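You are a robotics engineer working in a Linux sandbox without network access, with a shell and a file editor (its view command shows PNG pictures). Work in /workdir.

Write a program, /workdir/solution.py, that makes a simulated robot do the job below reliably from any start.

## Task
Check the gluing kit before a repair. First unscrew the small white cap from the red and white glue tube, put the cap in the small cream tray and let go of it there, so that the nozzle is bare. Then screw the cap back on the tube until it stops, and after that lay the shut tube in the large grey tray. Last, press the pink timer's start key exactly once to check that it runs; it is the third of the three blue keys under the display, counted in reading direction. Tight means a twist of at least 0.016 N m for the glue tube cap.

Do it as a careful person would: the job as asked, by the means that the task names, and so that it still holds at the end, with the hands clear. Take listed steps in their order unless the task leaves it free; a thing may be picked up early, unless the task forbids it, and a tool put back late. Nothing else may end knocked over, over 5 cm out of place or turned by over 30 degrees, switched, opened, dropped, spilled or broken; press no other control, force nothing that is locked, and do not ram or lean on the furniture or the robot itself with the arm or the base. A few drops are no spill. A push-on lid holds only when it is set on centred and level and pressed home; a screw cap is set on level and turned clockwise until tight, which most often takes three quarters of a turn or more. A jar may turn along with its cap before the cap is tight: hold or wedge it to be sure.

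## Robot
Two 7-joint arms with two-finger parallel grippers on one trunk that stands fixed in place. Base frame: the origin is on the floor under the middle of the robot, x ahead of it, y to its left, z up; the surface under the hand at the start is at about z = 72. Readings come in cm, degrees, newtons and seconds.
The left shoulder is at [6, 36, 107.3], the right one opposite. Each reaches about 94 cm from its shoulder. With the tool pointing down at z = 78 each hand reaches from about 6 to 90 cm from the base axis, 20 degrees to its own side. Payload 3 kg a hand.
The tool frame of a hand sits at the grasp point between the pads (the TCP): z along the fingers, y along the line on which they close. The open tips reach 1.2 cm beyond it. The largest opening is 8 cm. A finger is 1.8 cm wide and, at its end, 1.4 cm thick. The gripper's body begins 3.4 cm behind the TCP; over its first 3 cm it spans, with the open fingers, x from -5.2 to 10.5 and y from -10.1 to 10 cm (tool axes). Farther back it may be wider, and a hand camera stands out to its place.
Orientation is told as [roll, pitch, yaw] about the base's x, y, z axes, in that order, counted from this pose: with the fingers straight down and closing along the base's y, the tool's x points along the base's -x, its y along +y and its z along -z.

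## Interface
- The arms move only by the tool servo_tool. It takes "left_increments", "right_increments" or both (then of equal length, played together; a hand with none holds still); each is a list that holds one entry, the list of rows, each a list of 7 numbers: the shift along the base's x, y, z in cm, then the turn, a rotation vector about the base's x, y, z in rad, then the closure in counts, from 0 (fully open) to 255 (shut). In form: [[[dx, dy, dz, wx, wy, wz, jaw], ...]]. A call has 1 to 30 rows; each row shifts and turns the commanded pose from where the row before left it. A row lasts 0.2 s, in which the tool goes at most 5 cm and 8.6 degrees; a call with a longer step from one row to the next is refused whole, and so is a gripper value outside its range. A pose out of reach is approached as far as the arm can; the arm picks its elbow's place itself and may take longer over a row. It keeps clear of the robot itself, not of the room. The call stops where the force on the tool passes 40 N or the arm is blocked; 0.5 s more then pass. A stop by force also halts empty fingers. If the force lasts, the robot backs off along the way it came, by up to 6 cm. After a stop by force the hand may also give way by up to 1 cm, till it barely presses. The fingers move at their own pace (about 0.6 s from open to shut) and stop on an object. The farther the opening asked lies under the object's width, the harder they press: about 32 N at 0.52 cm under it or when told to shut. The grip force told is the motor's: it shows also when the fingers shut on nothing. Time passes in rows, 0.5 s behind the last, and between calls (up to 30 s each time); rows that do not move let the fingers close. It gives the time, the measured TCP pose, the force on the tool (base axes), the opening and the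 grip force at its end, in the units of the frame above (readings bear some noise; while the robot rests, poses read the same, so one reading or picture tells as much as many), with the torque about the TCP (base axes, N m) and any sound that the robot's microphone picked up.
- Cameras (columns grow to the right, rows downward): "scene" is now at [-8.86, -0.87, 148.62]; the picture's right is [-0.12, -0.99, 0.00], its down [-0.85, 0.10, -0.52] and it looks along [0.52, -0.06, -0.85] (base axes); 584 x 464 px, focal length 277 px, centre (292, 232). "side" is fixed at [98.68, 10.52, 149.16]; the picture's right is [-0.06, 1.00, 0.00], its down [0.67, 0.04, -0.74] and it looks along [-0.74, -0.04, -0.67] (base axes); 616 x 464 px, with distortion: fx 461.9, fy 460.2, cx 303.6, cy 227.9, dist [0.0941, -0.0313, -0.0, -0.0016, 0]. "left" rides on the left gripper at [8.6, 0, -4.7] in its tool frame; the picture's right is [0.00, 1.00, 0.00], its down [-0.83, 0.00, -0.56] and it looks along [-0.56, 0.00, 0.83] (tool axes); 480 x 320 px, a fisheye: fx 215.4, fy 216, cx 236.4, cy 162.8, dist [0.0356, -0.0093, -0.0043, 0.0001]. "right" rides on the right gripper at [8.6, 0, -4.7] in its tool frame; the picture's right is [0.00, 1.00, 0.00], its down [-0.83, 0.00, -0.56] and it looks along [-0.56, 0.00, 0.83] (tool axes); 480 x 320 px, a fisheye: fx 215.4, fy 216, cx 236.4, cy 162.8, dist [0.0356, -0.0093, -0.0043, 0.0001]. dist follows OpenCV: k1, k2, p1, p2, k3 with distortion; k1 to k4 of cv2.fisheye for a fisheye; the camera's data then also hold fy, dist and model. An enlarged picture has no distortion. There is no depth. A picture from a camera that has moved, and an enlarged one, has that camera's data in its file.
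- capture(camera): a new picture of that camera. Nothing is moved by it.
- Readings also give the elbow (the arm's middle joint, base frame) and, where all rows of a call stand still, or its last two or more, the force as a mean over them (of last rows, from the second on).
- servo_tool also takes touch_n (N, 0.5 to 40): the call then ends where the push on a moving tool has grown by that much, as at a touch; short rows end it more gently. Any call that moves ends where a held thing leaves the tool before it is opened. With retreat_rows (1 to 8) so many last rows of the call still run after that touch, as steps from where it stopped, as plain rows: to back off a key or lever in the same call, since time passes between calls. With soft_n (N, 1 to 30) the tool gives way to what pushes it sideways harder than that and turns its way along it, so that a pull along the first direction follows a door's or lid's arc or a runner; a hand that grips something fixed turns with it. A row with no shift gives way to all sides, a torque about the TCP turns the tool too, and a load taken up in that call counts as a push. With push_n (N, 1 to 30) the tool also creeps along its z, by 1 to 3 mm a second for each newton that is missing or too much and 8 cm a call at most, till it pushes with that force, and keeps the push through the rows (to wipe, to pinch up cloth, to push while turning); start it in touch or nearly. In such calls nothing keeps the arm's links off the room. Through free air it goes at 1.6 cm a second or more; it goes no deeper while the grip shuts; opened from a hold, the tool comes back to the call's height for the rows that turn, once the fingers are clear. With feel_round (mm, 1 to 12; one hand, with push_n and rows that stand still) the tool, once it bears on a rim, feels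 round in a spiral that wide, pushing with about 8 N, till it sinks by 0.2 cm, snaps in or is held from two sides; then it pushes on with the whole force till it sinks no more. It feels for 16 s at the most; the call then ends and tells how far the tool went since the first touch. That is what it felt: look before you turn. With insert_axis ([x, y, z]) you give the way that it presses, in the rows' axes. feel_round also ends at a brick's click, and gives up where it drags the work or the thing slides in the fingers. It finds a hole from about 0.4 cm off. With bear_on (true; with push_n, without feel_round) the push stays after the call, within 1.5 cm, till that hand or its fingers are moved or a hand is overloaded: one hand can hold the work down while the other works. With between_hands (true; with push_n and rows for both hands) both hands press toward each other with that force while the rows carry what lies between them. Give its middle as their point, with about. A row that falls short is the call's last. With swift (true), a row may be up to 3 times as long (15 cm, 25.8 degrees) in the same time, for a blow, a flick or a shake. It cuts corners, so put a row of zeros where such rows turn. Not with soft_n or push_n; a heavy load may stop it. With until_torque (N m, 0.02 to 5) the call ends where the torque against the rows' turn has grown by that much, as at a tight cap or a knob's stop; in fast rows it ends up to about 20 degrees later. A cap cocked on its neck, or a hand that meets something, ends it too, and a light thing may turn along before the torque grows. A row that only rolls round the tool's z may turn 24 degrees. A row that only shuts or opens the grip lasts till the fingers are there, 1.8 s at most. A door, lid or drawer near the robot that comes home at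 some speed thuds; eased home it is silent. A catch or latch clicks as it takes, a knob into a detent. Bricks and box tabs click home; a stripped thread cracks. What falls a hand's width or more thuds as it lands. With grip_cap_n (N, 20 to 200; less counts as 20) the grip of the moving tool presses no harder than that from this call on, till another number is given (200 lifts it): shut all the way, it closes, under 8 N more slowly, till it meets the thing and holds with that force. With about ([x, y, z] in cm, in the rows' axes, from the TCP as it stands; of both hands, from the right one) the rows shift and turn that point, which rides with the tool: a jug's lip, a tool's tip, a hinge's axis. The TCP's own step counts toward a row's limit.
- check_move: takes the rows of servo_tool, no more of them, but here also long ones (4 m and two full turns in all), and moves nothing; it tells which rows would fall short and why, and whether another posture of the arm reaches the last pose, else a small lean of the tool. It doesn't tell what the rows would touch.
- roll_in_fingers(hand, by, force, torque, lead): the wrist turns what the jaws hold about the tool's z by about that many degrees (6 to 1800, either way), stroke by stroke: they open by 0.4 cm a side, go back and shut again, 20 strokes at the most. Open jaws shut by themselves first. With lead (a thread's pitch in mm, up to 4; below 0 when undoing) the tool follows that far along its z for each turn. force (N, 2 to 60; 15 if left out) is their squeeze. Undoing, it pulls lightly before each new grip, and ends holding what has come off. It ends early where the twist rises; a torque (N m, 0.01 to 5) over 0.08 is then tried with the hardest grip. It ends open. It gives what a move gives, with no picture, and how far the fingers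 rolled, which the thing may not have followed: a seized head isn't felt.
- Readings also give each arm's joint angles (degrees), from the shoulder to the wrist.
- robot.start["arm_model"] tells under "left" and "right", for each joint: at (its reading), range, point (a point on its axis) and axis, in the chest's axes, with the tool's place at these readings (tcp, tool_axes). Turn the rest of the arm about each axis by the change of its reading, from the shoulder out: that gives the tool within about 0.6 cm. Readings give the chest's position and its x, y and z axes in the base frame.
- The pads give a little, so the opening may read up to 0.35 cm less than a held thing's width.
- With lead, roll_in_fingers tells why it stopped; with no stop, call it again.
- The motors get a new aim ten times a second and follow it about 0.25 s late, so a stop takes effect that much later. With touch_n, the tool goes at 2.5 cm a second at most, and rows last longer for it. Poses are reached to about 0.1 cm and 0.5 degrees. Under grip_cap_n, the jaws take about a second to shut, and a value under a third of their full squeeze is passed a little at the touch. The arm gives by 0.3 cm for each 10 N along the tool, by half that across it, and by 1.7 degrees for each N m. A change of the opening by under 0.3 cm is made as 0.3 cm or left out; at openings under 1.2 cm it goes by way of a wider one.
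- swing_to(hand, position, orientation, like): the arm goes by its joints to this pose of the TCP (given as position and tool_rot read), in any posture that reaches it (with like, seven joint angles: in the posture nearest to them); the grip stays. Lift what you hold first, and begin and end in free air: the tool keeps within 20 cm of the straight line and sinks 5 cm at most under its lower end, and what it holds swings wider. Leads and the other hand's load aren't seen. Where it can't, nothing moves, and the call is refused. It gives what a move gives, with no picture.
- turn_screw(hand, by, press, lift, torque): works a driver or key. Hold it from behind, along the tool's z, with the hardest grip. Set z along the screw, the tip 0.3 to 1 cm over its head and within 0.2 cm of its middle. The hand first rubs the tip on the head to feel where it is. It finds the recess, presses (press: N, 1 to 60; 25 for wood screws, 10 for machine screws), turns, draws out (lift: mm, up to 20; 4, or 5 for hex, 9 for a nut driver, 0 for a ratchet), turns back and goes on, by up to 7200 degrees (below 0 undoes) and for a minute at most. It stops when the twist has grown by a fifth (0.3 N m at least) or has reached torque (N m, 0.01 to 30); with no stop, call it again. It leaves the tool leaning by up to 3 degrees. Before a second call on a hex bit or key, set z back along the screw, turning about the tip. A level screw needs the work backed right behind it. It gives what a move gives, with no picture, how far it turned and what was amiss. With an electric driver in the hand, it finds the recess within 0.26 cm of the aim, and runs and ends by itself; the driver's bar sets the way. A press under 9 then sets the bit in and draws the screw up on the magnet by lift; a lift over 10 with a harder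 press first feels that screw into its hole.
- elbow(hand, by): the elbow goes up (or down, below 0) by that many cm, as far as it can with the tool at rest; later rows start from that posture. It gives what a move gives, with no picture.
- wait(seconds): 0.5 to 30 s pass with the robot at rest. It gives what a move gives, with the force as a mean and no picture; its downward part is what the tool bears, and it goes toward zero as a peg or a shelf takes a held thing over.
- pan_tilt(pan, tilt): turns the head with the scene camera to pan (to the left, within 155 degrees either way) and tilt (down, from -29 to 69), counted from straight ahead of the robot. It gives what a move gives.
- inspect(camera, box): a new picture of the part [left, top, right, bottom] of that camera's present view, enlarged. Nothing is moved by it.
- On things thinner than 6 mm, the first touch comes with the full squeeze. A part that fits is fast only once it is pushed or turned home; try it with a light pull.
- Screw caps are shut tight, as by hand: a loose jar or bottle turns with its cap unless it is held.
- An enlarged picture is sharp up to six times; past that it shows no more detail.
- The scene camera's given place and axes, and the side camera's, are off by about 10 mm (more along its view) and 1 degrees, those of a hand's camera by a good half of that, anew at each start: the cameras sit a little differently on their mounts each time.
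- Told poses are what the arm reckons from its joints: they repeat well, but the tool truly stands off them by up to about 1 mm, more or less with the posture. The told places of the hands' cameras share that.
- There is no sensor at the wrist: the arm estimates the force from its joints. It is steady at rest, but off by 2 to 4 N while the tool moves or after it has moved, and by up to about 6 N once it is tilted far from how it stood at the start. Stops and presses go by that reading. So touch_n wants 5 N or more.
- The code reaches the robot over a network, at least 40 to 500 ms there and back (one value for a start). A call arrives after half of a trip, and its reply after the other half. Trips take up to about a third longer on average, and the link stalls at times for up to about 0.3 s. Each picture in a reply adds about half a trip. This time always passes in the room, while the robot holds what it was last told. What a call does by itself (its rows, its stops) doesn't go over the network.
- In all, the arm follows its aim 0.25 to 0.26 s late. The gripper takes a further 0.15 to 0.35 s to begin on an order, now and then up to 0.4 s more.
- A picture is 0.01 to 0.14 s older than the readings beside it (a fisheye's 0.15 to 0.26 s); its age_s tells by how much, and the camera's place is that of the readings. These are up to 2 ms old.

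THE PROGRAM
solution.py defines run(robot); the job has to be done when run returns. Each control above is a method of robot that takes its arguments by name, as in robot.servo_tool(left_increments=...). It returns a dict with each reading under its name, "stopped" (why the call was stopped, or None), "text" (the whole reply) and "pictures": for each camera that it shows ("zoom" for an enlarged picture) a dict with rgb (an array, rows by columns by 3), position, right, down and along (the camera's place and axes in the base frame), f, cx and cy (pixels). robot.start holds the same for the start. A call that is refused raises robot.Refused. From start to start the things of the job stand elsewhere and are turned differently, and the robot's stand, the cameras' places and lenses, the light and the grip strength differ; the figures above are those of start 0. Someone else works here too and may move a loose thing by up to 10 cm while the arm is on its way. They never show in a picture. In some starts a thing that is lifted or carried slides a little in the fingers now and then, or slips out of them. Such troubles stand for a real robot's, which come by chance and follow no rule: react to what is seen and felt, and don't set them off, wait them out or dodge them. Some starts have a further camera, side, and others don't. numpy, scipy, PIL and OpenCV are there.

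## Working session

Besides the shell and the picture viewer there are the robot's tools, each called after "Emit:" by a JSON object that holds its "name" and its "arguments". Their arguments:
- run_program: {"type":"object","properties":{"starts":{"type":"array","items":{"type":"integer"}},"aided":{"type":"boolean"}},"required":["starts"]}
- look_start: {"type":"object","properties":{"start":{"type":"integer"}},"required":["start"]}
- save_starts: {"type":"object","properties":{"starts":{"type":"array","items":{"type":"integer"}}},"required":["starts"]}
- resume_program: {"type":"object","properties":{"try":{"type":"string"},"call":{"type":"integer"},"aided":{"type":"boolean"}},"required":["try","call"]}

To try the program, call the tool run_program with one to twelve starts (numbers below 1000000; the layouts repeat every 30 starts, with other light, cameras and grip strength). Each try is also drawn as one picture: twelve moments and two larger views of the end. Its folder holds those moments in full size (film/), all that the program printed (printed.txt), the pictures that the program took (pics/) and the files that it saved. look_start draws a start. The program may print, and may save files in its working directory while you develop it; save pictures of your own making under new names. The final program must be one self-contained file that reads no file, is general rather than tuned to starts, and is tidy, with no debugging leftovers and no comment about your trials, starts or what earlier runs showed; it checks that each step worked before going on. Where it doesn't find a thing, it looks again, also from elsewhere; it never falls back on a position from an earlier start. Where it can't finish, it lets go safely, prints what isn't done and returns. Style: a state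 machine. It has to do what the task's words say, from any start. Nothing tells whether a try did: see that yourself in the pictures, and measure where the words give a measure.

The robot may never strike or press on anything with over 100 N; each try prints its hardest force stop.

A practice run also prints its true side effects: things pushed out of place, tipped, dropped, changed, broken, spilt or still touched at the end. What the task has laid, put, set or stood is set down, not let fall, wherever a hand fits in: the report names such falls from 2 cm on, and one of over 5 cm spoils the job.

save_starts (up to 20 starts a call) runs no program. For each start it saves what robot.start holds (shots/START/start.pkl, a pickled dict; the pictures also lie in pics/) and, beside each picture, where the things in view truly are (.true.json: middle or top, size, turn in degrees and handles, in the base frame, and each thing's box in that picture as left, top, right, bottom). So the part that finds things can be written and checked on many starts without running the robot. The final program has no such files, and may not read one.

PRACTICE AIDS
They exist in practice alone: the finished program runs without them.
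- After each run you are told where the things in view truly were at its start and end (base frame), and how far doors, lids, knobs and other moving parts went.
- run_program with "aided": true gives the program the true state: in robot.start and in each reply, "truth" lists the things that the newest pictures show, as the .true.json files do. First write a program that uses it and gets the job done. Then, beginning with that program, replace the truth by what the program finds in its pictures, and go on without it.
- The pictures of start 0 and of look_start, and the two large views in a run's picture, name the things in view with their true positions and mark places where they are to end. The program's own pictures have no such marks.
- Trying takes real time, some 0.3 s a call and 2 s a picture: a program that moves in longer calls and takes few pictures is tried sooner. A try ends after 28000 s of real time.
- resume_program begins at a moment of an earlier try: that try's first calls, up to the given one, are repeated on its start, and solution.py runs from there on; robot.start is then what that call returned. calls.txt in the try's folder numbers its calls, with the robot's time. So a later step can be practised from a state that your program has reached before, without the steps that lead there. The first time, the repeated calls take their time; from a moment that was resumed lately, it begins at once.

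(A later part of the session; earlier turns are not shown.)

Emit:
{"name": "run_program", "arguments": {"starts": [39,33], "aided": true}}

```text
start 39: the program ran to its end; ended at 412 s after 247 calls; force stops 0; side effects: glue tube is still touched; picture: runs/014_start39/film.png
truly, at the start (base frame, cm): glue tube middle [48.0, 9.9, 72.8], turned -90.0 degrees; glue tube cap middle [41.8, 9.8, 73.3], turned -90.0 degrees; screw tray top [52.2, -8.9, 72.2], turned 67.0 degrees; scrap tray top [53.6, -32.6, 72.4], turned -54.0 degrees; timer start key middle [60.4, 30.0, 74.3], slid to -0.0 (shut 0.0, open 0.2); scrap tray middle [53.6, -32.6, 74.7], turned -54.0 degrees; screw tray middle [52.2, -8.9, 72.9], turned 67.0 degrees; blue mains tester middle [71.5, -42.6, 72.7], turned -87.0 degrees; timer second key middle [60.4, 32.0, 74.3], slid to -0.0 (shut 0.0, open 0.2); blue notebook cover middle [80.5, -26.4, 72.5], turned to -0.0 degrees (shut 0.0, open 180.0); blue notebook middle [80.6, -26.5, 72.2], turned -72.0 degrees; timer minute key middle [60.4, 34.0, 74.3], slid to -0.0 (shut 0.0, open 0.2); pink kitchen timer middle [63.0, 32.0, 74.3], turned -90.0 degrees; yellow notebook cover middle [83.9, -38.2, 72.8], turned to -0.0 degrees (shut 0.0, open 180.0); yellow notebook middle [83.9, -38.3, 72.5], turned -80.0 degrees
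truly, at the end (base frame, cm): glue tube middle [40.4, -33.2, 103.6], turned 131.0 degrees; glue tube cap middle [45.1, -29.2, 103.6], turned -48.0 degrees; screw tray top [52.2, -8.9, 72.2], turned 67.0 degrees; scrap tray top [53.6, -32.6, 72.4], turned -54.0 degrees; pink kitchen timer middle [63.0, 32.0, 74.3], turned -90.0 degrees; test lamp cord middle [78.2, 36.9, 74.7]; scrap tray middle [53.6, -32.6, 74.7], turned -54.0 degrees; test lamp plug middle [83.4, 28.0, 76.5], turned -86.0 degrees; soldering iron plug middle [83.8, 23.0, 76.5], turned -86.0 degrees; test lamp holder middle [82.0, 55.0, 75.1], turned -90.0 degrees; screw tray middle [52.2, -8.9, 72.9], turned 67.0 degrees; power strip middle [84.1, 19.2, 73.6], turned -86.0 degrees; blue mains tester middle [71.5, -42.6, 72.7], turned -87.0 degrees
truly, parts that move: timer start key slides from 0 (shut) to 2 (open) mm: -0 at the start, -0 to -0 on the way, -0 at the end; timer second key slides from 0 (shut) to 2 (open) mm: -0 at the start, -0 to -0 on the way, -0 at the end; blue notebook cover turns from 0 (shut) to 180 (open) degrees: -0 at the start, -0 to -0 on the way, -0 at the end; timer minute key slides from 0 (shut) to 2 (open) mm: -0 at the start, -0 to -0 on the way, -0 at the end; yellow notebook cover turns from 0 (shut) to 180 (open) degrees: -0 at the start, -0 to -0 on the way, -0 at the end; power strip switch turns from 0 (shut) to 24 (open) degrees: -0 at the start, -0 to -0 on the way, -0 at the end
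0 s: SURVEY
9 s: FETCH_TUBE
26 s: UNSCREW
  the cap is off and the nozzle is bare
76 s: STOW_CAP
  the cap rests in the cream tray
100 s: FETCH_CAP
108 s: SEAT_CAP
128 s: TIGHTEN
  the cap stopped after 470 degrees, at 0.16 N m
161 s: LAY_TUBE
  the grey tray was not found from near by
199 s: LAY_TUBE
  the grey tray was not found from near by
234 s: LAY_TUBE
  the grey tray was not found from near by
270 s: LAY_TUBE
  the grey tray was not found from near by
303 s: LAY_TUBE
  the grey tray was not found from near by
337 s: LAY_TUBE
  the grey tray was not found from near by
  the grey tray was not found from near by
Not done: laying the shut tube in the grey tray; pressing the timer's start key

start 33: the program ran to its end; ended at 367 s after 308 calls; force stops 0; side effects: glue tube is still touched; picture: runs/014_start33/film.png
truly, at the start (base frame, cm): glue tube middle [48.0, 9.9, 72.8], turned -90.0 degrees; glue tube cap middle [41.8, 9.8, 73.3], turned -90.0 degrees; screw tray top [67.5, 3.9, 72.6], turned -83.0 degrees; scrap tray top [50.2, -19.2, 72.3], turned 101.0 degrees; timer start key middle [60.4, 30.0, 74.3], slid to -0.0 (shut 0.0, open 0.2); scrap tray middle [50.2, -19.2, 74.6], turned 101.0 degrees; timer second key middle [60.4, 32.0, 74.3], slid to -0.0 (shut 0.0, open 0.2); screw tray middle [67.4, 3.9, 73.2], turned -83.0 degrees; timer minute key middle [60.4, 34.0, 74.3], slid to -0.0 (shut 0.0, open 0.2); pink kitchen timer middle [63.0, 32.0, 74.3], turned -90.0 degrees; test lamp cord middle [78.2, 36.9, 74.7]; test lamp plug middle [83.4, 28.0, 76.5], turned -86.0 degrees; soldering iron plug middle [83.8, 23.0, 76.5], turned -86.0 degrees; blue notebook cover middle [80.5, -26.4, 72.5], turned to -0.0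 degrees (shut 0.0, open 180.0); blue notebook middle [80.6, -26.5, 72.2], turned -72.0 degrees; blue mains tester middle [71.5, -42.6, 72.7], turned -87.0 degrees
truly, at the end (base frame, cm): glue tube middle [52.9, -36.2, 86.5], turned 167.0 degrees; glue tube cap middle [52.9, -35.9, 92.9], turned -62.0 degrees; screw tray top [67.5, 3.9, 72.6], turned -83.0 degrees; scrap tray top [50.2, -19.2, 72.3], turned 101.0 degrees; timer start key middle [60.4, 30.0, 74.3], slid to -0.0 (shut 0.0, open 0.2); soldering iron plug middle [83.8, 23.0, 76.5], turned -86.0 degrees; power strip switch middle [84.6, 11.8, 75.4], turned to -0.0 degrees (shut 0.0, open 24.0); test lamp plug middle [83.4, 28.0, 76.5], turned -86.0 degrees; scrap tray middle [50.2, -19.2, 74.6], turned 101.0 degrees; power strip middle [84.1, 19.2, 73.6], turned -86.0 degrees; blue mains tester middle [71.5, -42.6, 72.7], turned -87.0 degrees; soldering iron stand middle [93.8, 10.9, 73.5], turned -122.0 degrees; green soldering iron middle [98.2, 17.9, 73.9], turned -122.0 degrees; test lamp cord middle [78.2, 36.9, 74.7]; soldering iron cord middle [96.8, 33.9, 73.6]; circuit board shard middle [95.0, 1.7, 72.1], turned -85.0 degrees
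truly, parts that move: timer start key slides from 0 (shut) to 2 (open) mm: -0 at the start, -0 to -0 on the way, -0 at the end; timer second key slides from 0 (shut) to 2 (open) mm: -0 at the start, -0 to -0 on the way, -0 at the end; timer minute key slides from 0 (shut) to 2 (open) mm: -0 at the start, -0 to -0 on the way, -0 at the end; blue notebook cover turns from 0 (shut) to 180 (open) degrees: -0 at the start, -0 to -0 on the way, -0 at the end; power strip switch turns from 0 (shut) to 24 (open) degrees: -0 at the start, -0 to -0 on the way, -0 at the end; yellow notebook cover turns from 0 (shut) to 180 (open) degrees: -0 at the start, -0 to -0 on the way, -0 at the end
0 s: SURVEY
7 s: FETCH_TUBE
22 s: UNSCREW
  the cap is off and the nozzle is bare
66 s: STOW_CAP
  the cap rests in the cream tray
85 s: FETCH_CAP
91 s: SEAT_CAP
134 s: TIGHTEN
  the left hand lost what it held
148 s: FETCH_CAP
  the left arm fell short of its aim
197 s: FETCH_CAP
  the left arm fell short of its aim
239 s: FETCH_CAP
  the left arm fell short of its aim
276 s: FETCH_CAP
  the left arm fell short of its aim
324 s: FETCH_CAP
  the left arm fell short of its aim
  the left arm fell short of its aim
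  the left arm fell short of its aim
  the left arm fell short of its aim
Not done: screwing the cap back on; laying the shut tube in the grey tray; pressing the timer's start key
```

```bash
cd /workdir; cut -c1-260 runs/014_start39/dbg.txt | head -215
```

```text
## 0 s: SURVEY
1 1.8 survey<_run_code LR L [ 41.98  40.07 100.04] y-0 j-4 g 8.0 F [ 0.3  1.6 -0.5] | R [ 41.9 -32.  104. ] j-32 g 8.0 F [ 0.4 -0.3 -0.6] Mz 0.03  
2 3.5 calibrate<survey LR L [ 41.98  40.08 100.03] y-0 j-4 g 2.35 F [ 0.4  1.2 -0.6] | R [ 42.  -31.9 103.9] j-32 g 2.39 F [ 0.9 -0.3 -0.6] Mz 0.04  
3 4.8 calibrate<survey  L [ 41.98  40.08 100.03] y-0 j-4 g 2.35 F [ 0.4  1.2 -0.6] | R [ 42.  -31.9 103.9] j-32 g 2.39 F [ 0.9 -0.3 -0.6] Mz 0.05  
4 pic 0 left look<calibrate tube [48.0, 9.9, 72.8] t85 y-90.0  cap [41.8, 9.8, 73.3] t85 y-90.0
5 pic 1 right look<calibrate tube [48.0, 9.9, 72.8] t85 y-90.0  cap [41.8, 9.8, 73.3] t85 y-90.0
6 7.5 calibrate<survey LR L [ 41.98  40.08 100.03] y-0 j-4 g 6.49 F [ 0.4  1.2 -0.5] | R [ 42.  -31.9 103.9] j-32 g 6.51 F [ 0.9 -0.4 -0.6] Mz 0.03  
7 8.8 calibrate<survey  L [ 41.98  40.08 100.03] y-0 j-4 g 6.49 F [ 0.4  1.2 -0.5] | R [ 42.  -31.9 103.9] j-32 g 6.51 F [ 0.9 -0.3 -0.6] Mz 0.03  
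8 pic 2 left look<calibrate tube [48.0, 9.9, 72.8] t85 y-90.0  cap [41.8, 9.8, 73.3] t85 y-90.0
9 pic 3 right look<calibrate tube [48.0, 9.9, 72.8] t85 y-90.0  cap [41.8, 9.8, 73.3] t85 y-90.0
   fit 0 calibrate<survey pics [0, 2] v [ 0.11 -0.01 -0.02  0.02 -0.06 -0.25] sh [0.74 0.75]
   fit 1 calibrate<survey pics [1, 3] v [-0.45  0.27  0.31 -0.19  0.17 -0.15] sh [0.68 0.8 ]
10 pic 4 scene look<survey tube [48.0, 9.9, 72.8] t85 y-90.0  cap [41.8, 9.8, 73.3] t85 y-90.0
   fit 2 refine<spot_in pics [4] v [ 0.32 -0.2   0.02 -1.14  2.76 -0.96] sh [0.61]
11 pic 5 right look<look_for tube [48.0, 9.9, 72.8] t85 y-90.0  cap [41.8, 9.8, 73.3] t85 y-90.0
   fit 3 refine<spot_in pics [5] v [-0.38 -0.37  0.07 -1.13 -0.28 -2.61] sh [0.56]
   fit 4 refine<spot_in pics [4] v [-0.03 -0.05  0.24  0.2  -0.57 -0.27] sh [0.57]
   fit 5 refine<spot_in pics [4] v [ 0.32  0.16  0.01 -1.23 -0.09 -0.56] sh [0.66]
   fit 6 refine<spot_in pics [4] v [-0.04  0.1   0.05  0.24 -0.08  0.64] sh [0.75]
## 9 s: FETCH_TUBE
12 17.5 go<approach R L [ 41.97  40.08 100.03] y0 j-4 g 6.49 F [-0.7  1.3 -0.6] | R [46.3 10.4 87.5] j-130 g 5.0 F [-0.3  1.   0.5] Mz 0.06  
13 pic 6 right look<look_for tube [48.0, 9.9, 72.8] t85 y-90.0  cap [41.8, 9.8, 73.3] t85 y-90.0
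   fit 7 refine<spot_in pics [6] v [-0.1  -0.    0.1   0.09  0.78 -1.26] sh [0.82]
14 19.5 go<fetch_tube R L [ 41.98  40.06 100.03] y-0 j-4 g 6.49 F [-0.2  1.1 -0.8] | R [46.  10.  77.8] j-131 g 5.0 F [-0.4 -0.4 -0.1] Mz -0.04  
15 pic 7 right look<confirm tube [48.0, 9.9, 72.8] t85 y-90.0  cap [41.8, 9.8, 73.3] t85 y-90.0
   fit 8 refine<confirm pics [7] v [ 0.04 -0.03 -0.03 -0.04  0.05 -1.81] sh [0.88]
16 20.8 go<fetch_tube R L [ 41.98  40.06 100.03] y-0 j-4 g 6.49 F [-0.4  1.2 -0.9] | R [46.   9.9 75.9] j-131 g 5.0 F [ 0.1 -0.2  1.7] Mz 0.12  
17 22.5 go<fetch_tube R L [ 41.98  40.06 100.03] y-0 j-4 g 6.49 F [-0.4  1.1 -0.9] | R [46.   9.9 73.4] j-130 g 5.0 F [ 0.8  1.9 -0.2] Mz -0.01  
18 24.7 open<grasp R L [ 41.98  40.06 100.03] y-0 j-4 g 6.49 F [-0.4  1.1 -1. ] | R [46.  10.  73.4] j-131 g 2.36 F [ 0.7  2.  -0.2] Mz -0.02  
19 26.3 shift<fetch_tube R L [ 41.99  40.06 100.03] y-0 j-4 g 6.49 F [-0.3  0.9 -0.5] | R [45.9  9.9 80.4] j-131 g 2.35 F [ 0.4 -0.6  0. ] Mz -0.09  
## 26 s: UNSCREW
20 27.2 shift<rise R L [ 41.99  40.07 100.02] y-0 j-4 g 6.49 F [-0.3  0.8 -1.1] | R [46.   9.8 82.9] j-131 g 2.35 F [1.  1.8 1. ] Mz 0.01  
21 32.6 hold_tube_up<unscrew R L [ 41.99  40.06 100.03] y-0 j-4 g 6.49 F [-0.7  0.2 -0.9] | R [58.5  5.9 89. ] j-148 g 2.36 F [3.9 3.6 0.1] Mz 0.15  
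22 pic 8 right look<measure_grip tube [58.4, 6.3, 87.0] t1 y-176.0  cap [58.3, 6.4, 93.1] t1 y-176.0
   fit 9 measure_grip<hold_tube_up pics [8] v [ 0.07  0.04  0.04  0.   -1.02 -1.89] sh [0.72]
23 35.6 bring_left_over<unscrew L L [58.39  6.47 97.18] y10 j42 g 2.4 F [-1.1  1.1  0.4] | R [58.5  5.9 89. ] j-148 g 2.36 F [ 3.5  3.9 -1.2] Mz 0.2  
24 pic 9 left look<sight_tube tube [58.4, 6.3, 87.0] t1 y-176.0  cap [58.3, 6.5, 93.1] t1 y-176.0
25 37.7 spin<sight_tube L L [58.4   6.52 97.18] y-80 j-45 g 2.4 F [-1.  -0.8  0.7] | R [58.5  6.  89. ] j-148 g 2.36 F [ 3.8  3.  -1.3] Mz 0.25  
26 pic 10 left look<sight_tube tube [58.4, 6.3, 87.0] t1 y-176.0  cap [58.3, 6.5, 93.1] t1 y-176.0
27 39.9 spin<sight_tube L L [58.37  6.53 97.24] y-170 j-132 g 2.4 F [ 0.4 -0.8 -1.1] | R [58.5  6.  89. ] j-148 g 2.36 F [ 3.5  3.4 -1.7] Mz 0.15  
28 pic 11 left look<sight_tube tube [58.4, 6.3, 87.0] t1 y-176.0  cap [58.3, 6.5, 93.1] t1 y-176.0
   fit 10 sight_tube<unscrew pics [8, 9, 10, 11] v [-0.   -0.12  0.03  0.44 -0.09 -3.07 -0.03 -0.03  0.03] sh [0.65 0.68 0.63 0.36 0.65 0.34 0.63]
29 42.1 grip_cap<unscrew L L [58.26  6.39 93.19] y-175 j-134 g 2.4 F [ 0.2 -0.3 -0.1] | R [58.5  6.  89. ] j-148 g 2.36 F [ 3.3  3.2 -1.4] Mz 0.14  
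30 43.8 open<grasp L L [58.26  6.4  93.19] y-175 j-134 g 1.16 F [ 0.3 -0.2 -0.1] | R [58.5  6.  89. ] j-148 g 2.36 F [ 3.4  3.1 -1.5] Mz 0.16  
31 48.6 spin<unscrew L L [58.32  6.46 93.3 ] y64 j94 g 1.14 F [-0.5  1.3 -0.2] | R [58.5  6.  89. ] j-148 g 2.36 F [ 3.   4.1 -1.7] Mz 0.22  
32 49.9 open<fresh_grip L L [58.23  6.43 93.3 ] y64 j94 g 2.34 F [-0.9  1.4 -0.5] | R [58.5  6.  89. ] j-148 g 2.35 F [ 3.8  4.  -1.5] Mz 0.27  
33 53.2 spin<fresh_grip L L [58.25  6.45 93.33] y-176 j-135 g 2.34 F [-0.1 -1.1  1.1] | R [58.5  6.  89. ] j-148 g 2.35 F [ 3.2  5.  -1. ] Mz 0.13  
34 54.9 open<grasp L L [58.25  6.43 93.34] y-175 j-135 g 1.14 F [-0.1 -0.9  0.8] | R [58.5  6.  89. ] j-148 g 2.35 F [ 3.2  5.1 -1.1] Mz 0.15  
35 59.6 spin<unscrew L L [58.3   6.43 93.48] y64 j94 g 1.14 F [ 0.8  2.  -1.1] | R [58.5  5.9 89. ] j-149 g 2.36 F [ 2.2  3.1 -0.5] Mz 0.26  
36 60.8 open<fresh_grip L L [58.3   6.42 93.49] y64 j94 g 2.34 F [-0.1  1.2 -1. ] | R [58.5  6.  89. ] j-148 g 2.36 F [ 3.   4.3 -0. ] Mz 0.22  
37 63.9 spin<fresh_grip L L [58.25  6.36 93.56] y-176 j-135 g 2.34 F [-2.  -0.7  0.1] | R [58.5  6.  89. ] j-148 g 2.35 F [3.5 4.9 0.2] Mz 0.15  
38 65.4 open<grasp L L [58.27  6.39 93.56] y-176 j-135 g 1.12 F [-1.5 -0.3  0.2] | R [58.5  6.  89. ] j-148 g 2.35 F [3.5 4.8 0. ] Mz 0.13  
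39 70.2 spin<unscrew L L [58.29  6.46 93.7 ] y64 j94 g 1.12 F [-1.2  1.5 -0.5] | R [58.5  6.  89. ] j-148 g 2.36 F [3.2 5.3 0.8] Mz 0.2  
40 71.5 cap_is_caught<unscrew L L [58.28  6.47 93.87] y64 j94 g 1.12 F [-1.5  1.8 -1.2] | R [58.5  6.  89. ] j-148 g 2.35 F [3.4 5.5 0.8] Mz 0.19  
41 72.8 cap_is_caught<unscrew L L [58.29  6.48 94.06] y64 j94 g 1.12 F [-1.6  1.4 -1.9] | R [58.5  6.  89. ] j-148 g 2.35 F [3.4 5.4 0.8] Mz 0.22  
42 74.2 unscrew<_run_code L L [58.17  6.53 97.47] y64 j94 g 1.12 F [-1.4  0.8 -2.8] | R [58.5  6.  89. ] j-148 g 2.35 F [3.4 5.5 0.8] Mz 0.2  
43 75.7 spin<unscrew L L [58.23  6.46 97.46] y10 j41 g 1.12 F [-0.5  0.8 -0.3] | R [58.5  6.  89. ] j-148 g 2.35 F [3.5 5.5 0.7] Mz 0.21  
44 pic 12 left look<sight_cap_and_neck tube [58.4, 6.4, 87.0] t1 y-176.0  cap [58.2, 6.5, 97.3] t1 y130.0
45 pic 13 right look<sight_cap_and_neck tube [58.4, 6.4, 87.0] t1 y-176.0  cap [58.2, 6.5, 97.3] t1 y130.0
   fit 11 measure_held_cap<sight_cap_and_neck pics [12] v [-0.03 -0.01 -0.18  0.21 -0.59] sh [0.63]
   fit 12 sight_cap_and_neck<unscrew pics [8, 12, 13] v [-0.03  0.05 -0.06 -0.45 -0.02  0.25 -0.06  0.03 -0.03  0.04  0.    0.    0.06 -0.55] sh [0.69 0.8  0.49 0.62 0.52 0.72]
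##   the cap is off and the nozzle is bare
## 76 s: STOW_CAP
46 77.3 shift<rise L L [58.2   6.49 97.62] y10 j41 g 1.12 F [ 0.4  1.  -0.7] | R [58.5  6.  89. ] j-148 g 2.35 F [3.4 5.6 0.8] Mz 0.2  
47 79.8 go<make_room R L [58.21  6.49 97.61] y10 j41 g 1.12 F [ 0.   0.2 -0.6] | R [ 52.5 -25.8  89. ] j-160 g 2.35 F [4.4 3.7 0.3] Mz 0.1  
48 81.7 go<approach L L [53.48 -8.63 83.13] y8 j56 g 1.12 F [-1.5 -0.5 -0.7] | R [ 52.4 -25.8  89. ] j-160 g 2.35 F [3.4 5.  0.8] Mz 0.2  
49 pic 14 left look<look_for tube [52.5, -25.5, 87.0] t1 y168.0  cap [53.4, -8.6, 83.0] t0 y128.0
   fit 13 refine<spot_in pics [14] v [ 0.14 -0.1   0.13  0.49 -0.39 -0.91] sh [0.76]
50 pic 15 left look<stow_cap tube [52.5, -25.5, 87.0] t1 y168.0  cap [53.5, -8.6, 83.0] t0 y128.0
   fit 14 measure_held_cap<stow_cap pics [15] v [ 0.03 -0.    0.04  0.01  0.95] sh [0.65]
51 83.7 stow_cap<_run_code L L [52.2  -9.   77.28] y8 j58 g 1.12 F [-0.2 -0.5  1.2] | R [ 52.4 -25.8  89. ] j-160 g 2.35 F [3.9 4.5 1. ] Mz 0.16  
52 85.8 stow_cap<_run_code L L [52.18 -8.95 74.9 ] y8 j58 g 1.12 F [0.3 0.4 1.2] | R [ 52.4 -25.8  89. ] j-160 g 2.35 F [3.8 4.4 0.8] Mz 0.19  
53 87.2 shift<lower_until_borne L L [52.19 -8.95 74.79] y8 j58 g 1.12 F [0.4 0.6 0.9] | R [ 52.4 -25.8  89. ] j-160 g 2.35 F [3.8 4.4 0.7] Mz 0.19  
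54 88.5 shift<lower_until_borne L L [52.18 -8.96 74.56] y8 j58 g 1.12 F [0.4 0.3 1.4] | R [ 52.4 -25.8  89. ] j-160 g 2.35 F [3.8 4.4 0.7] Mz 0.17  
55 89.8 shift<lower_until_borne L L [52.19 -8.95 74.47] y8 j58 g 1.12 F [0.7 0.4 1.7] | R [ 52.4 -25.8  89. ] j-160 g 2.35 F [3.8 4.4 0.7] Mz 0.18  
56 91.2 shift<lower_until_borne L L [52.2  -8.95 74.27] y8 j58 g 1.12 F [0.8 0.3 2.1] | R [ 52.4 -25.8  89. ] j-160 g 2.35 F [3.8 4.4 0.7] Mz 0.17  
57 92.5 shift<lower_until_borne L L [52.21 -8.95 74.18] y8 j58 g 1.12 F [0.6 0.6 2.4] | R [ 52.4 -25.8  89. ] j-160 g 2.35 F [3.8 4.4 0.7] Mz 0.18  
58 93.9 shift<lower_until_borne L L [52.23 -8.96 74.07] y8 j58 g 1.12 F [0.3 1.3 4. ] | R [ 52.4 -25.8  89. ] j-160 g 2.35 F [3.8 4.4 0.7] Mz 0.18  
59 94.8 shift<stow_cap L L [52.22 -8.95 74.07] y8 j58 g 1.12 F [0.5 1.  2.4] | R [ 52.4 -25.8  89. ] j-160 g 2.35 F [3.8 4.4 0.6] Mz 0.17  
60 96.2 open<stow_cap L L [52.22 -8.95 74.07] y8 j58 g 2.32 F [0.5 1.  2.2] | R [ 52.4 -25.8  89. ] j-160 g 2.35 F [3.9 4.4 0.7] Mz 0.2  
61 97.5 shift<stow_cap L L [52.17 -8.95 77.59] y8 j58 g 2.32 F [ 0.5 -0.8 -0.7] | R [ 52.4 -25.8  89. ] j-160 g 2.35 F [3.8 4.5 0.7] Mz 0.18  
62 98.6 go<view_cap L L [52.2  -8.97 80.66] y8 j57 g 2.32 F [-0.9 -0.1 -1.2] | R [ 52.4 -25.8  89. ] j-160 g 2.35 F [4.  4.6 0.6] Mz 0.18  
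63 pic 16 left look<view_cap tube [52.5, -25.5, 87.0] t1 y168.0  cap [52.2, -8.9, 73.9] t0 y128.0
64 100.5 spin<view_cap L L [52.18 -8.96 80.63] y-52 j4 g 2.32 F [ 0.   0.2 -1.4] | R [ 52.4 -25.8  89. ] j-160 g 2.35 F [4.  4.6 0.6] Mz 0.18  
65 pic 17 left look<view_cap tube [52.5, -25.5, 87.0] t1 y168.0  cap [52.2, -8.9, 73.9] t0 y128.0
   fit 15 refine<best_cap pics [16, 17] v [ 0.05 -0.   -0.01 -0.01  0.25] sh [0.51 0.71]
66 pic 18 left look<look_for tube [52.5, -25.5, 87.0] t1 y168.0  cap [52.2, -8.9, 73.9] t0 y128.0
   fit 16 refine<spot_in pics [18] v [-0.24 -0.21  0.24 -1.29 -0.2  -0.65] sh [0.76]
##   the cap rests in the cream tray
## 100 s: FETCH_CAP
67 102.6 fetch_cap<_run_code L L [52.15 -9.01 77.26] y-52 j5 g 2.32 F [-0.5  0.4 -0.4] | R [ 52.4 -25.8  89. ] j-160 g 2.35 F [3.7 4.5 1.1] Mz 0.18  
68 pic 19 left look<fetch_cap tube [52.5, -25.5, 87.0] t1 y168.0  cap [52.2, -8.9, 73.9] t0 y128.0
   fit 17 refine<fetch_cap pics [19] v [-0.02  0.    0.04  0.03  0.06] sh [0.69]
69 105.1 go<fetch_cap L L [52.16 -8.97 74.06] y-52 j5 g 2.32 F [-0.7  0.4  1.7] | R [ 52.4 -25.8  89. ] j-160 g 2.35 F [3.7 4.4 0.9] Mz 0.16  
70 106.9 open<grasp L L [52.15 -8.97 74.05] y-52 j5 g 1.12 F [-0.7  0.5  1.7] | R [ 52.4 -25.8  89. ] j-160 g 2.35 F [3.7 4.4 1. ] Mz 0.16  
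71 108.2 shift<fetch_cap L L [52.14 -8.98 78.04] y-52 j5 g 1.11 F [-0.6  0.9 -1.2] | R [ 52.4 -25.8  89. ] j-160 g 2.35 F [3.7 4.3 1.1] Mz 0.18  
## 108 s: SEAT_CAP
72 109.4 shift<rise L L [52.15 -8.9  81.14] y-52 j4 g 1.11 F [ 0.7  1.7 -1.6] | R [ 52.4 -25.8  89. ] j-160 g 2.35 F [3.8 4.3 1. ] Mz 0.19  
73 111.7 go<seat_cap L L [58.47  6.07 99.65] y10 j42 g 1.11 F [-1.2 -0.4  0.3] | R [ 52.4 -25.8  89. ] j-160 g 2.35 F [4.4 4.4 1.2] Mz 0.23  
74 114.4 hold_tube_up<seat_cap R L [58.44  6.05 99.61] y10 j42 g 1.11 F [-1.3  0.   0. ] | R [58.5  6.  89. ] j-149 g 2.35 F [3.3 5.1 0.4] Mz 0.25  
75 pic 20 right look<measure_grip tube [58.4, 6.4, 87.0] t1 y-176.0  cap [58.4, 6.1, 99.5] t0 y-170.0
   fit 18 measure_grip<hold_tube_up pics [20] v [ 0.   -0.   -0.   -0.1   0.2  -1.48] sh [0.73]
76 115.8 bring_left_over<seat_cap L L [58.43  6.52 96.97] y10 j42 g 1.11 F [-0.4  0.8  1.3] | R [58.5  6.  89. ] j-149 g 2.35 F [3.7 4.  0.1] Mz 0.25  
77 117.7 spin<sight_tube L L [58.39  6.5  96.95] y-80 j-46 g 1.11 F [-0.9 -0.2 -1. ] | R [58.5  6.  89. ] j-149 g 2.35 F [3.5 3.9 0.3] Mz 0.2  
78 pic 21 left look<sight_tube tube [58.4, 6.4, 87.0] t1 y-176.0  cap [58.4, 6.5, 96.8] t1 y100.0
79 119.8 spin<sight_tube L L [58.42  6.52 96.89] y10 j41 g 1.11 F [-1.8 -0.7  0.4] | R [58.5  6.  89. ] j-149 g 2.35 F [3.4 3.8 0.8] Mz 0.18  
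80 pic 22 left look<sight_tube tube [58.4, 6.4, 87.0] t1 y-176.0  cap [58.4, 6.5, 96.7] t1 y-170.0
   fit 19 sight_tube<seat_cap pics [20, 21, 22] v [ 0.02 -0.09  0.01  0.48  0.11 -1.81 -0.01 -0.01  0.02] sh [0.52 0.63 0.68 0.34 0.65]
81 pic 23 left look<sight_cap_and_neck tube [58.4, 6.4, 87.0] t1 y-176.0  cap [58.4, 6.5, 96.7] t1 y-170.0
82 pic 24 right look<sight_cap_and_neck tube [58.4, 6.4, 87.0] t1 y-176.0  cap [58.4, 6.5, 96.7] t1 y-170.0
   fit 20 measure_held_cap<sight_cap_and_neck pics [23] v [-0.07 -0.01 -0.05 -0.09 -1.76] sh [0.66]
   fit 21 sight_cap_and_neck<seat_cap pics [20, 23, 24] v [-0.02  0.02 -0.05 -0.37 -0.06  0.15 -0.05  0.02 -0.04 -0.    0.01 -0.01  0.13 -0.33] sh [0.7  0.59 0.49 0.64 0.49 0.72]
83 123.0 seat_cap<_run_code L L [58.33  6.42 94.35] y10 j42 g 1.11 F [-0.4 -0.3  2.9] | R [58.5  6.  89. ] j-149 g 2.35 F [3.4 3.8 0.8] Mz 0.17  
84 124.9 seat_cap<_run_code L L [58.31  6.47 93.72] y10 j42 g 1.11 F [-0.7  0.   1.9] | R [58.5  6.  89. ] j-149 g 2.35 F [3.4 3.8 0.8] Mz 0.17  
85 126.3 seat_cap<_run_code L L [58.34  6.43 93.57] y10 j42 g 1.11 F [-0.1  0.   1.6] | R [58.5  6.  89. ] j-149 g 2.35 F [3.1 3.6 1. ] Mz 0.14  
86 127.6 seat_cap<_run_code L L [58.34  6.43 93.52] y10 j42 g 1.11 F [-0.4 -0.2  3.3] | R [58.5  6.  88.9] j-149 g 2.35 F [ 3.8  3.6 -0.8] Mz 0.19  
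## 128 s: TIGHTEN
87 134.3 start_thread<tighten L L [58.32  6.42 93.45] y138 j-176 g 1.11 F [1.  0.6 0.4] | R [58.5  6.  89. ] j-149 g 2.35 F [3.3 4.8 1. ] Mz 0.28  
88 135.3 start_thread<tighten L L [58.32  6.43 93.45] y138 j-176 g 1.11 F [1.  0.5 0.3] | R [58.5  6.  89. ] j-149 g 2.35 F [3.4 4.9 1. ] Mz 0.3  
89 136.7 cap_is_caught<start_thread L L [58.31  6.44 93.56] y138 j-176 g 1.11 F [ 1.   0.4 -2.4] | R [58.5  6.  89.1] j-149 g 2.35 F [3.2 4.4 3.3] Mz 0.29  
90 138.0 cap_is_caught<start_thread L L [58.31  6.46 93.67] y138 j-176 g 1.11 F [ 1.3  0.5 -5.4] | R [58.5  6.  89.2] j-149 g 2.35 F [2.6 4.3 5.3] Mz 0.19  
91 138.9 cap_is_caught<start_thread L L [58.33  6.45 93.52] y138 j-176 g 1.11 F [-0.2  0.3 -1.5] | R [58.5  6.  89. ] j-149 g 2.35 F [3.7 4.6 1.7] Mz 0.15  
92 140.2 open<start_thread L L [58.32  6.46 93.6 ] y138 j-176 g 2.31 F [-0.1  0.4 -0.3] | R [58.5  6.  89. ] j-149 g 2.36 F [3.8 4.8 0.2] Mz 0.17  
93 141.2 start_thread<tighten L L [58.33  6.44 93.48] y138 j-176 g 2.31 F [0.1 0.  0.9] | R [58.5  6.  89. ] j-149 g 2.36 F [ 3.9  4.9 -0.7] Mz 0.16  
94 142.1 open<tighten L L [58.33  6.45 93.49] y138 j-176 g 2.31 F [0.2 0.  0.8] | R [58.5  6.  89. ] j-149 g 2.36 F [ 4.   5.  -0.8] Mz 0.17  
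95 145.9 spin<tighten L L [58.28  6.37 93.47] y18 j50 g 2.31 F [-0.2 -0.6  0.2] | R [58.5  6.  89. ] j-149 g 2.36 F [4.3 4.6 0.7] Mz 0.29  
96 147.4 open<grasp L L [58.27  6.37 93.46] y18 j50 g 1.11 F [ 0.1 -0.5  0.3] | R [58.5  6.  89. ] j-149 g 2.36 F [4.4 4.6 0.6] Mz 0.27  
97 152.9 spin<tighten L L [58.32  6.41 93.34] y140 j-174 g 1.11 F [2.8 0.  0.4] | R [58.4  6.  89. ] j-149 g 2.36 F [ 1.5  4.  -1.1] Mz 0.14  
##   the cap stopped after 470 degrees, at 0.16 N m
98 154.2 open<tighten L L [58.33  6.41 93.34] y140 j-175 g 2.41 F [ 1.3 -0.5  0.6] | R [58.5  6.  89. ] j-149 g 2.35 F [ 2.2  4.2 -0.5] Mz 0.2  
99 155.6 check_cap_home<tighten L L [58.35  6.43 97.54] y140 j-177 g 2.41 F [ 0.  -0.2 -1.2] | R [58.5  6.  89. ] j-149 g 2.35 F [ 3.   4.5 -0.6] Mz 0.18  
100 pic 25 right look<measure_grip tube [58.4, 6.4, 87.0] t1 y-176.0  cap [58.3, 6.5, 93.1] t1 y80.0
   fit 22 measure_grip<check_cap_home pics [25] v [ 0.03 -0.02  0.    0.2  -0.21 -1.04] sh [0.75]
101 158.5 spin<sight_tube L L [58.32  6.42 97.52] y-80 j-44 g 2.41 F [-0.5 -0.5  0.3] | R [58.5  6.  89. ] j-149 g 2.35 F [ 3.4  3.8 -0.6] Mz 0.16  
102 pic 26 left look<sight_tube tube [58.4, 6.4, 87.0] t1 y-176.0  cap [58.3, 6.5, 93.1] t1 y80.0
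103 160.6 spin<sight_tube L L [58.36  6.42 97.55] y10 j43 g 2.41 F [-1.1 -0.2 -2.6] | R [58.5  6.  89. ] j-149 g 2.35 F [ 3.4  4.4 -0.4] Mz 0.15  
104 pic 27 left look<sight_tube tube [58.4, 6.4, 87.0] t1 y-176.0  cap [58.3, 6.5, 93.1] t1 y80.0
   fit 23 sight_tube<check_cap_home pics [25, 26, 27] v [-0.01 -0.07  0.07  0.41 -0.06 -1.89 -0.01  0.    0.07] sh [0.68 0.32 0.68 0.32 0.68]
   fit 24 refine<check_cap_home pics [26, 27] v [-0.01 -0.01  0.04 -0.12  0.31] sh [0.69 0.67]
## 161 s: LAY_TUBE
105 162.3 shift<rise L L [58.26  6.46 99.67] y10 j42 g 2.41 F [-1.7 -0.7 -1. ] | R [58.5  6.  89. ] j-149 g 2.35 F [ 3.8  3.5 -0.5] Mz 0.08  
106 165.4 go<park_left L L [ 58.54  39.88 100.13] y0 j-4 g 2.41 F [-1.9  0.2 -1.9] | R [58.5  6.  89. ] j-149 g 2.35 F [4.  4.4 0.7] Mz 0.16  
107 168.8 right_hand_down<lay_tube R L [ 58.54  39.94 100.12] y0 j-4 g 2.41 F [-1.4 -0.3 -1.8] | R [58.5  6.1 89. ] j-74 g 2.35 F [0.7 0.6 0. ] Mz 0.1  
108 172.0 lay_tube<_run_code R L [ 58.54  39.95 100.14] y0 j-4 g 2.41 F [ 0.2 -0.5 -0.1] | R [ 52.7 -31.8  83. ] j-133 g 2.35 F [1.1 1.  1.2] Mz -0.01  
109 pic 28 scene look<grey_tray_unmoved tube [53.9, -33.4, 82.5] t86 y-145.0  cap [50.3, -28.4, 82.9] t86 y47.0
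   fit 25 refine<grey_tray_unmoved pics [28] v [ 0.78 -0.05 -0.06  0.18  0.36 -0.92] sh [0.29]
110 173.5 shift<rise R L [ 58.56  39.91 100.13] y0 j-4 g 2.41 F [-0.8 -0.1  0.7] | R [ 52.7 -31.8  89. ] j-128 g 2.35 F [0.7 1.3 0.3] Mz -0.05  
111 176.2 go<lay_tube R L [ 58.55  39.93 100.15] y0 j-4 g 2.41 F [-0.4  0.8 -0.2] | R [58.4 10.  93. ] j-70 g 2.35 F [ 0.9  0.7 -1. ] Mz 0.19  
112 pic 29 scene look<find_on_table tube [59.1, 8.2, 92.6] t91 y-159.0  cap [56.9, 14.0, 92.5] t91 y18.0
   fit 26 refine<spot_in pics [29] v [ 0.12 -0.29  0.04 -0.57  2.77 -1.27] sh [0.59]
113 180.4 lay_tube<_run_code R L [ 58.52  39.97 100.15] y0 j-4 g 2.41 F [-0.7 -0.2 -1.3] | R [ 52.4 -32.   83. ] j-134 g 2.35 F [0.7 1.2 0.2] Mz 0.1  
114 pic 30 scene look<grey_tray_unmoved tube [53.6, -33.6, 82.4] t86 y-143.0  cap [49.9, -28.6, 82.9] t86 y48.0
   fit 27 refine<grey_tray_unmoved pics [30] v [ 0.31  0.19 -0.06  0.25 -0.37 -1.31] sh [0.28]
115 181.9 shift<rise R L [ 58.55  39.94 100.14] y0 j-4 g 2.41 F [ 0.2  0.3 -1.2] | R [ 52.4 -32.   89. ] j-130 g 2.35 F [ 2.2 -0.2  0.1] Mz -0.14  
116 184.6 go<lay_tube R L [ 58.52  39.93 100.17] y0 j-4 g 2.41 F [-1.5 -0.5 -0.3] | R [58.4 10.1 93. ] j-70 g 2.35 F [ 1.7 -1.   0.9] Mz 0.02  
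117 pic 31 scene look<find_on_table tube [59.1, 8.2, 92.6] t91 y-159.0  cap [56.9, 14.0, 92.5] t91 y18.0
   fit 28 refine<spot_in pics [31] v [ 0.11 -0.3   0.05 -0.62  2.77 -1.14] sh [0.58]
118 188.7 lay_tube<_run_code R L [ 58.51  39.98 100.15] y0 j-4 g 2.41 F [ 0.4 -0.5 -1.7] | R [ 52.4 -32.   82.9] j-135 g 2.35 F [2.2 1.2 0.9] Mz 0.09  
119 pic 32 scene look<grey_tray_unmoved tube [53.6, -33.6, 82.5] t86 y-143.0  cap [49.9, -28.6, 82.9] t86 y49.0
   fit 29 refine<grey_tray_unmoved pics [32] v [ 0.28  0.21 -0.05  0.32 -0.21 -1.47] sh [0.3]
120 190.2 shift<rise R L [ 58.54  39.93 100.12] y0 j-4 g 2.41 F [ 0.2 -0.8 -1.3] | R [ 52.4 -32.   89. ] j-130 g 2.35 F [-0.3 -0.7 -1.9] Mz -0.01  
121 192.9 go<lay_tube R L [ 58.52  39.93 100.13] y0 j-4 g 2.41 F [ 0.1 -0.3 -0.5] | R [58.5 10.  93. ] j-70 g 2.35 F [ 2.6 -0.1  0.6] Mz 0.04  
122 pic 33 scene look<find_on_table tube [59.1, 8.1, 92.7] t91 y-159.0  cap [56.9, 13.9, 92.6] t91 y18.0
   fit 30 refine<spot_in pics [33] v [ 0.11 -0.31  0.05 -0.65  2.79 -1.23] sh [0.58]
123 197.2 lay_tube<_run_code R L [ 58.51  39.99 100.13] y0 j-4 g 2.41 F [ 0.  -1.2 -2. ] | R [ 52.4 -32.   82.9] j-134 g 2.35 F [ 1.  -0.3  1.5] Mz 0.03  
124 pic 34 scene look<grey_tray_unmoved tube [53.6, -33.6, 82.4] t86 y-143.0  cap [49.9, -28.7, 82.9] t86 y49.0
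   fit 31 refine<grey_tray_unmoved pics [34] v [ 0.31  0.18 -0.05  0.23 -0.33 -1.22] sh [0.29]
125 198.7 shift<rise R L [ 58.54  39.97 100.12] y0 j-4 g 2.41 F [ 0.7 -0.2 -2.1] | R [ 52.4 -32.   89. ] j-130 g 2.35 F [ 2.  -0.4  0.1] Mz 0.12  
##   the grey tray was not found from near by
## 199 s: LAY_TUBE
126 201.6 go<lay_tube R L [ 58.53  39.95 100.13] y0 j-4 g 2.41 F [ 0.7 -0.9 -1.6] | R [58.4 10.  93. ] j-70 g 2.35 F [ 2.   0.8 -0.4] Mz 0.11  
127 pic 35 scene look<find_on_table tube [59.1, 8.2, 92.7] t91 y-159.0  cap [56.9, 14.0, 92.6] t91 y18.0
   fit 32 refine<spot_in pics [35] v [ 0.12 -0.28  0.05 -0.58  2.78 -1.39] sh [0.58]
128 205.8 lay_tube<_run_code R L [ 58.54  39.94 100.14] y0 j-4 g 2.41 F [-1.1 -0.7  1.2] | R [ 52.4 -32.   83. ] j-134 g 2.35 F [0.5 0.5 1.4] Mz -0.06  
129 pic 36 scene look<grey_tray_unmoved tube [53.6, -33.6, 82.5] t86 y-144.0  cap [49.9, -28.6, 82.9] t86 y48.0
   fit 33 refine<grey_tray_unmoved pics [36] v [ 0.32  0.17 -0.06  0.25 -0.41 -1.2 ] sh [0.28]
130 207.4 shift<rise R L [ 58.56  39.91 100.14] y0 j-4 g 2.41 F [-1.4 -0.8  0.4] | R [ 52.5 -32.   89. ] j-129 g 2.35 F [-0.1  0.2  0.8] Mz -0.01  
131 210.2 go<lay_tube R L [ 58.54  39.91 100.15] y0 j-4 g 2.41 F [-1.  -0.7  0.9] | R [58.5 10.  93. ] j-69 g 2.35 F [ 1.5 -0.6  1.2] Mz 0.04  
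132 pic 37 scene look<find_on_table tube [59.1, 8.2, 92.6] t91 y-159.0  cap [56.9, 14.0, 92.5] t91 y18.0
   fit 34 refine<spot_in pics [37] v [ 0.12 -0.33  0.05 -0.75  2.76 -1.2 ] sh [0.58]
133 214.4 lay_tube<_run_code R L [ 58.54  39.99 100.12] y0 j-4 g 2.41 F [-0.8 -0.9  0.6] | R [ 52.4 -31.9  82.9] j-134 g 2.36 F [1.3 1.  0.7] Mz 0.06  
134 pic 38 scene look<grey_tray_unmoved tube [53.6, -33.5, 82.4] t86 y-143.0  cap [49.9, -28.6, 82.9] t86 y49.0
   fit 35 refine<grey_tray_unmoved pics [38] v [ 0.31  0.21 -0.07  0.32 -0.41 -1.34] sh [0.29]
135 216.0 shift<rise R L [ 58.57  39.94 100.12] y0 j-4 g 2.41 F [-1.5 -0.7 -0.5] | R [ 52.4 -31.9  89. ] j-129 g 2.35 F [ 1.6  1.1 -1.9] Mz -0.04  
136 218.8 go<lay_tube R L [ 58.52  39.95 100.15] y0 j-4 g 2.41 F [-1.4 -0.2  0.3] | R [58.5 10.  93. ] j-69 g 2.35 F [ 1.3 -0.8  0.6] Mz 0.1  
137 pic 39 scene look<find_on_table tube [59.1, 8.1, 92.7] t90 y-159.0  cap [56.9, 13.9, 92.6] t90 y20.0
   fit 36 refine<spot_in pics [39] v [ 0.12 -0.34  0.05 -0.7   2.76 -1.23] sh [0.57]
138 223.0 lay_tube<_run_code R L [ 58.55  39.97 100.14] y0 j-4 g 2.41 F [-0.5 -0.2 -0.5] | R [ 52.5 -31.9  83. ] j-133 g 2.35 F [ 0.7  0.  -0.8] Mz 0.02  
139 pic 40 scene look<grey_tray_unmoved tube [53.7, -33.5, 82.5] t86 y-143.0  cap [50.0, -28.6, 82.9] t86 y49.0
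   fit 37 refine<grey_tray_unmoved pics [40] v [ 0.27  0.23 -0.06  0.4  -0.23 -1.26] sh [0.28]
140 224.5 shift<rise R L [ 58.57  39.93 100.12] y0 j-4 g 2.41 F [-0.1 -0.6 -0.9] | R [ 52.5 -31.9  89. ] j-129 g 2.35 F [ 1.8 -0.1 -0.4] Mz -0.04  
141 227.9 go<lay_tube R L [ 58.57  39.92 100.13] y0 j-4 g 2.41 F [-0.9 -0.6  0.5] | R [58.5  9.9 93. ] j-69 g 2.35 F [-0.2 -0.1  0.7] Mz 0.14  
142 pic 41 scene look<find_on_table tube [59.2, 8.0, 92.7] t91 y-159.0  cap [57.0, 13.8, 92.6] t91 y19.0
   fit 38 refine<spot_in pics [41] v [ 0.12 -0.25  0.04 -0.45  2.79 -1.47] sh [0.57]
143 232.8 lay_tube<_run_code R L [ 58.56  39.93 100.14] y0 j-4 g 2.41 F [-0.1  0.6  0.9] | R [ 52.5 -32.   83. ] j-134 g 2.36 F [1.7 0.1 0.7] Mz 0.03  
144 pic 42 scene look<grey_tray_unmoved tube [53.6, -33.6, 82.5] t86 y-143.0  cap [49.9, -28.7, 83.0] t86 y49.0
   fit 39 refine<grey_tray_unmoved pics [42] v [ 0.23  0.15 -0.03  0.2  -0.01 -1.2 ] sh [0.3]
145 234.4 shift<rise R L [ 58.58  39.93 100.12] y0 j-4 g 2.41 F [0.1 0.4 0.1] | R [ 52.4 -32.1  89. ] j-130 g 2.36 F [ 1.5 -0.7  0.6] Mz -0.04  
##   the grey tray was not found from near by
## 234 s: LAY_TUBE
146 237.2 go<lay_tube R L [ 58.54  39.91 100.16] y0 j-4 g 2.41 F [-0.6  1.1  0.5] | R [58.5 10.1 93. ] j-69 g 2.35 F [ 0.9 -1.2  0.3] Mz 0.1  
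147 pic 43 scene look<find_on_table tube [59.1, 8.2, 92.7] t91 y-159.0  cap [56.9, 14.0, 92.6] t91 y19.0
   fit 40 refine<spot_in pics [43] v [ 0.12 -0.33  0.05 -0.72  2.76 -1.19] sh [0.58]
148 241.3 lay_tube<_run_code R L [ 58.54  39.97 100.14] y0 j-4 g 2.41 F [-0.1  1.6  1.1] | R [ 52.4 -31.9  83. ] j-133 g 2.35 F [ 0.8 -1.3  1.6] Mz 0.07  
149 pic 44 scene look<grey_tray_unmoved tube [53.6, -33.5, 82.4] t86 y-144.0  cap [49.9, -28.5, 82.9] t86 y50.0
   fit 41 refine<grey_tray_unmoved pics [44] v [ 0.36  0.18 -0.07  0.15 -0.61 -1.28] sh [0.3]
150 242.8 shift<rise R L [ 58.57  39.93 100.14] y0 j-4 g 2.41 F [ 0.   1.8 -0.2] | R [ 52.4 -32.   89. ] j-130 g 2.35 F [0.8 0.7 0.9] Mz 0.09  
151 245.6 go<lay_tube R L [ 58.54  39.92 100.16] y0 j-4 g 2.41 F [0.3 1.3 0. ] | R [58.5 10.  93. ] j-69 g 2.35 F [ 2.4 -0.4  0.5] Mz 0.04  
152 pic 45 scene look<find_on_table tube [59.0, 8.2, 92.6] t90 y-159.0  cap [56.8, 14.0, 92.6] t91 y19.0
   fit 42 refine<spot_in pics [45] v [ 0.11 -0.26  0.04 -0.5   2.76 -1.22] sh [0.57]
153 249.7 lay_tube<_run_code R L [ 58.55  39.97 100.14] y0 j-4 g 2.41 F [ 0.1  0.7 -1.2] | R [ 52.4 -32.1  83. ] j-133 g 2.35 F [0.1 0.  0. ] Mz 0.07  
154 pic 46 scene look<grey_tray_unmoved tube [53.6, -33.6, 82.5] t86 y-143.0  cap [49.9, -28.7, 83.0] t86 y50.0
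   fit 43 refine<grey_tray_unmoved pics [46] v [ 0.26 -0.08 -0.01 -0.42 -0.03 -0.4 ] sh [0.29]
155 251.9 shift<rise R L [ 58.56  39.91 100.14] y0 j-4 g 2.41 F [ 0.3  0.6 -0.3] | R [ 52.4 -32.   89. ] j-130 g 2.35 F [-0.1 -1.2 -0.7] Mz -0.04  
156 254.7 go<lay_tube R L [ 58.54  39.93 100.17] y0 j-4 g 2.41 F [ 1.2  0.8 -0.6] | R [58.5 10.1 93. ] j-68 g 2.35 F [ 1.2 -0.5  0.2] Mz 0.04  
```

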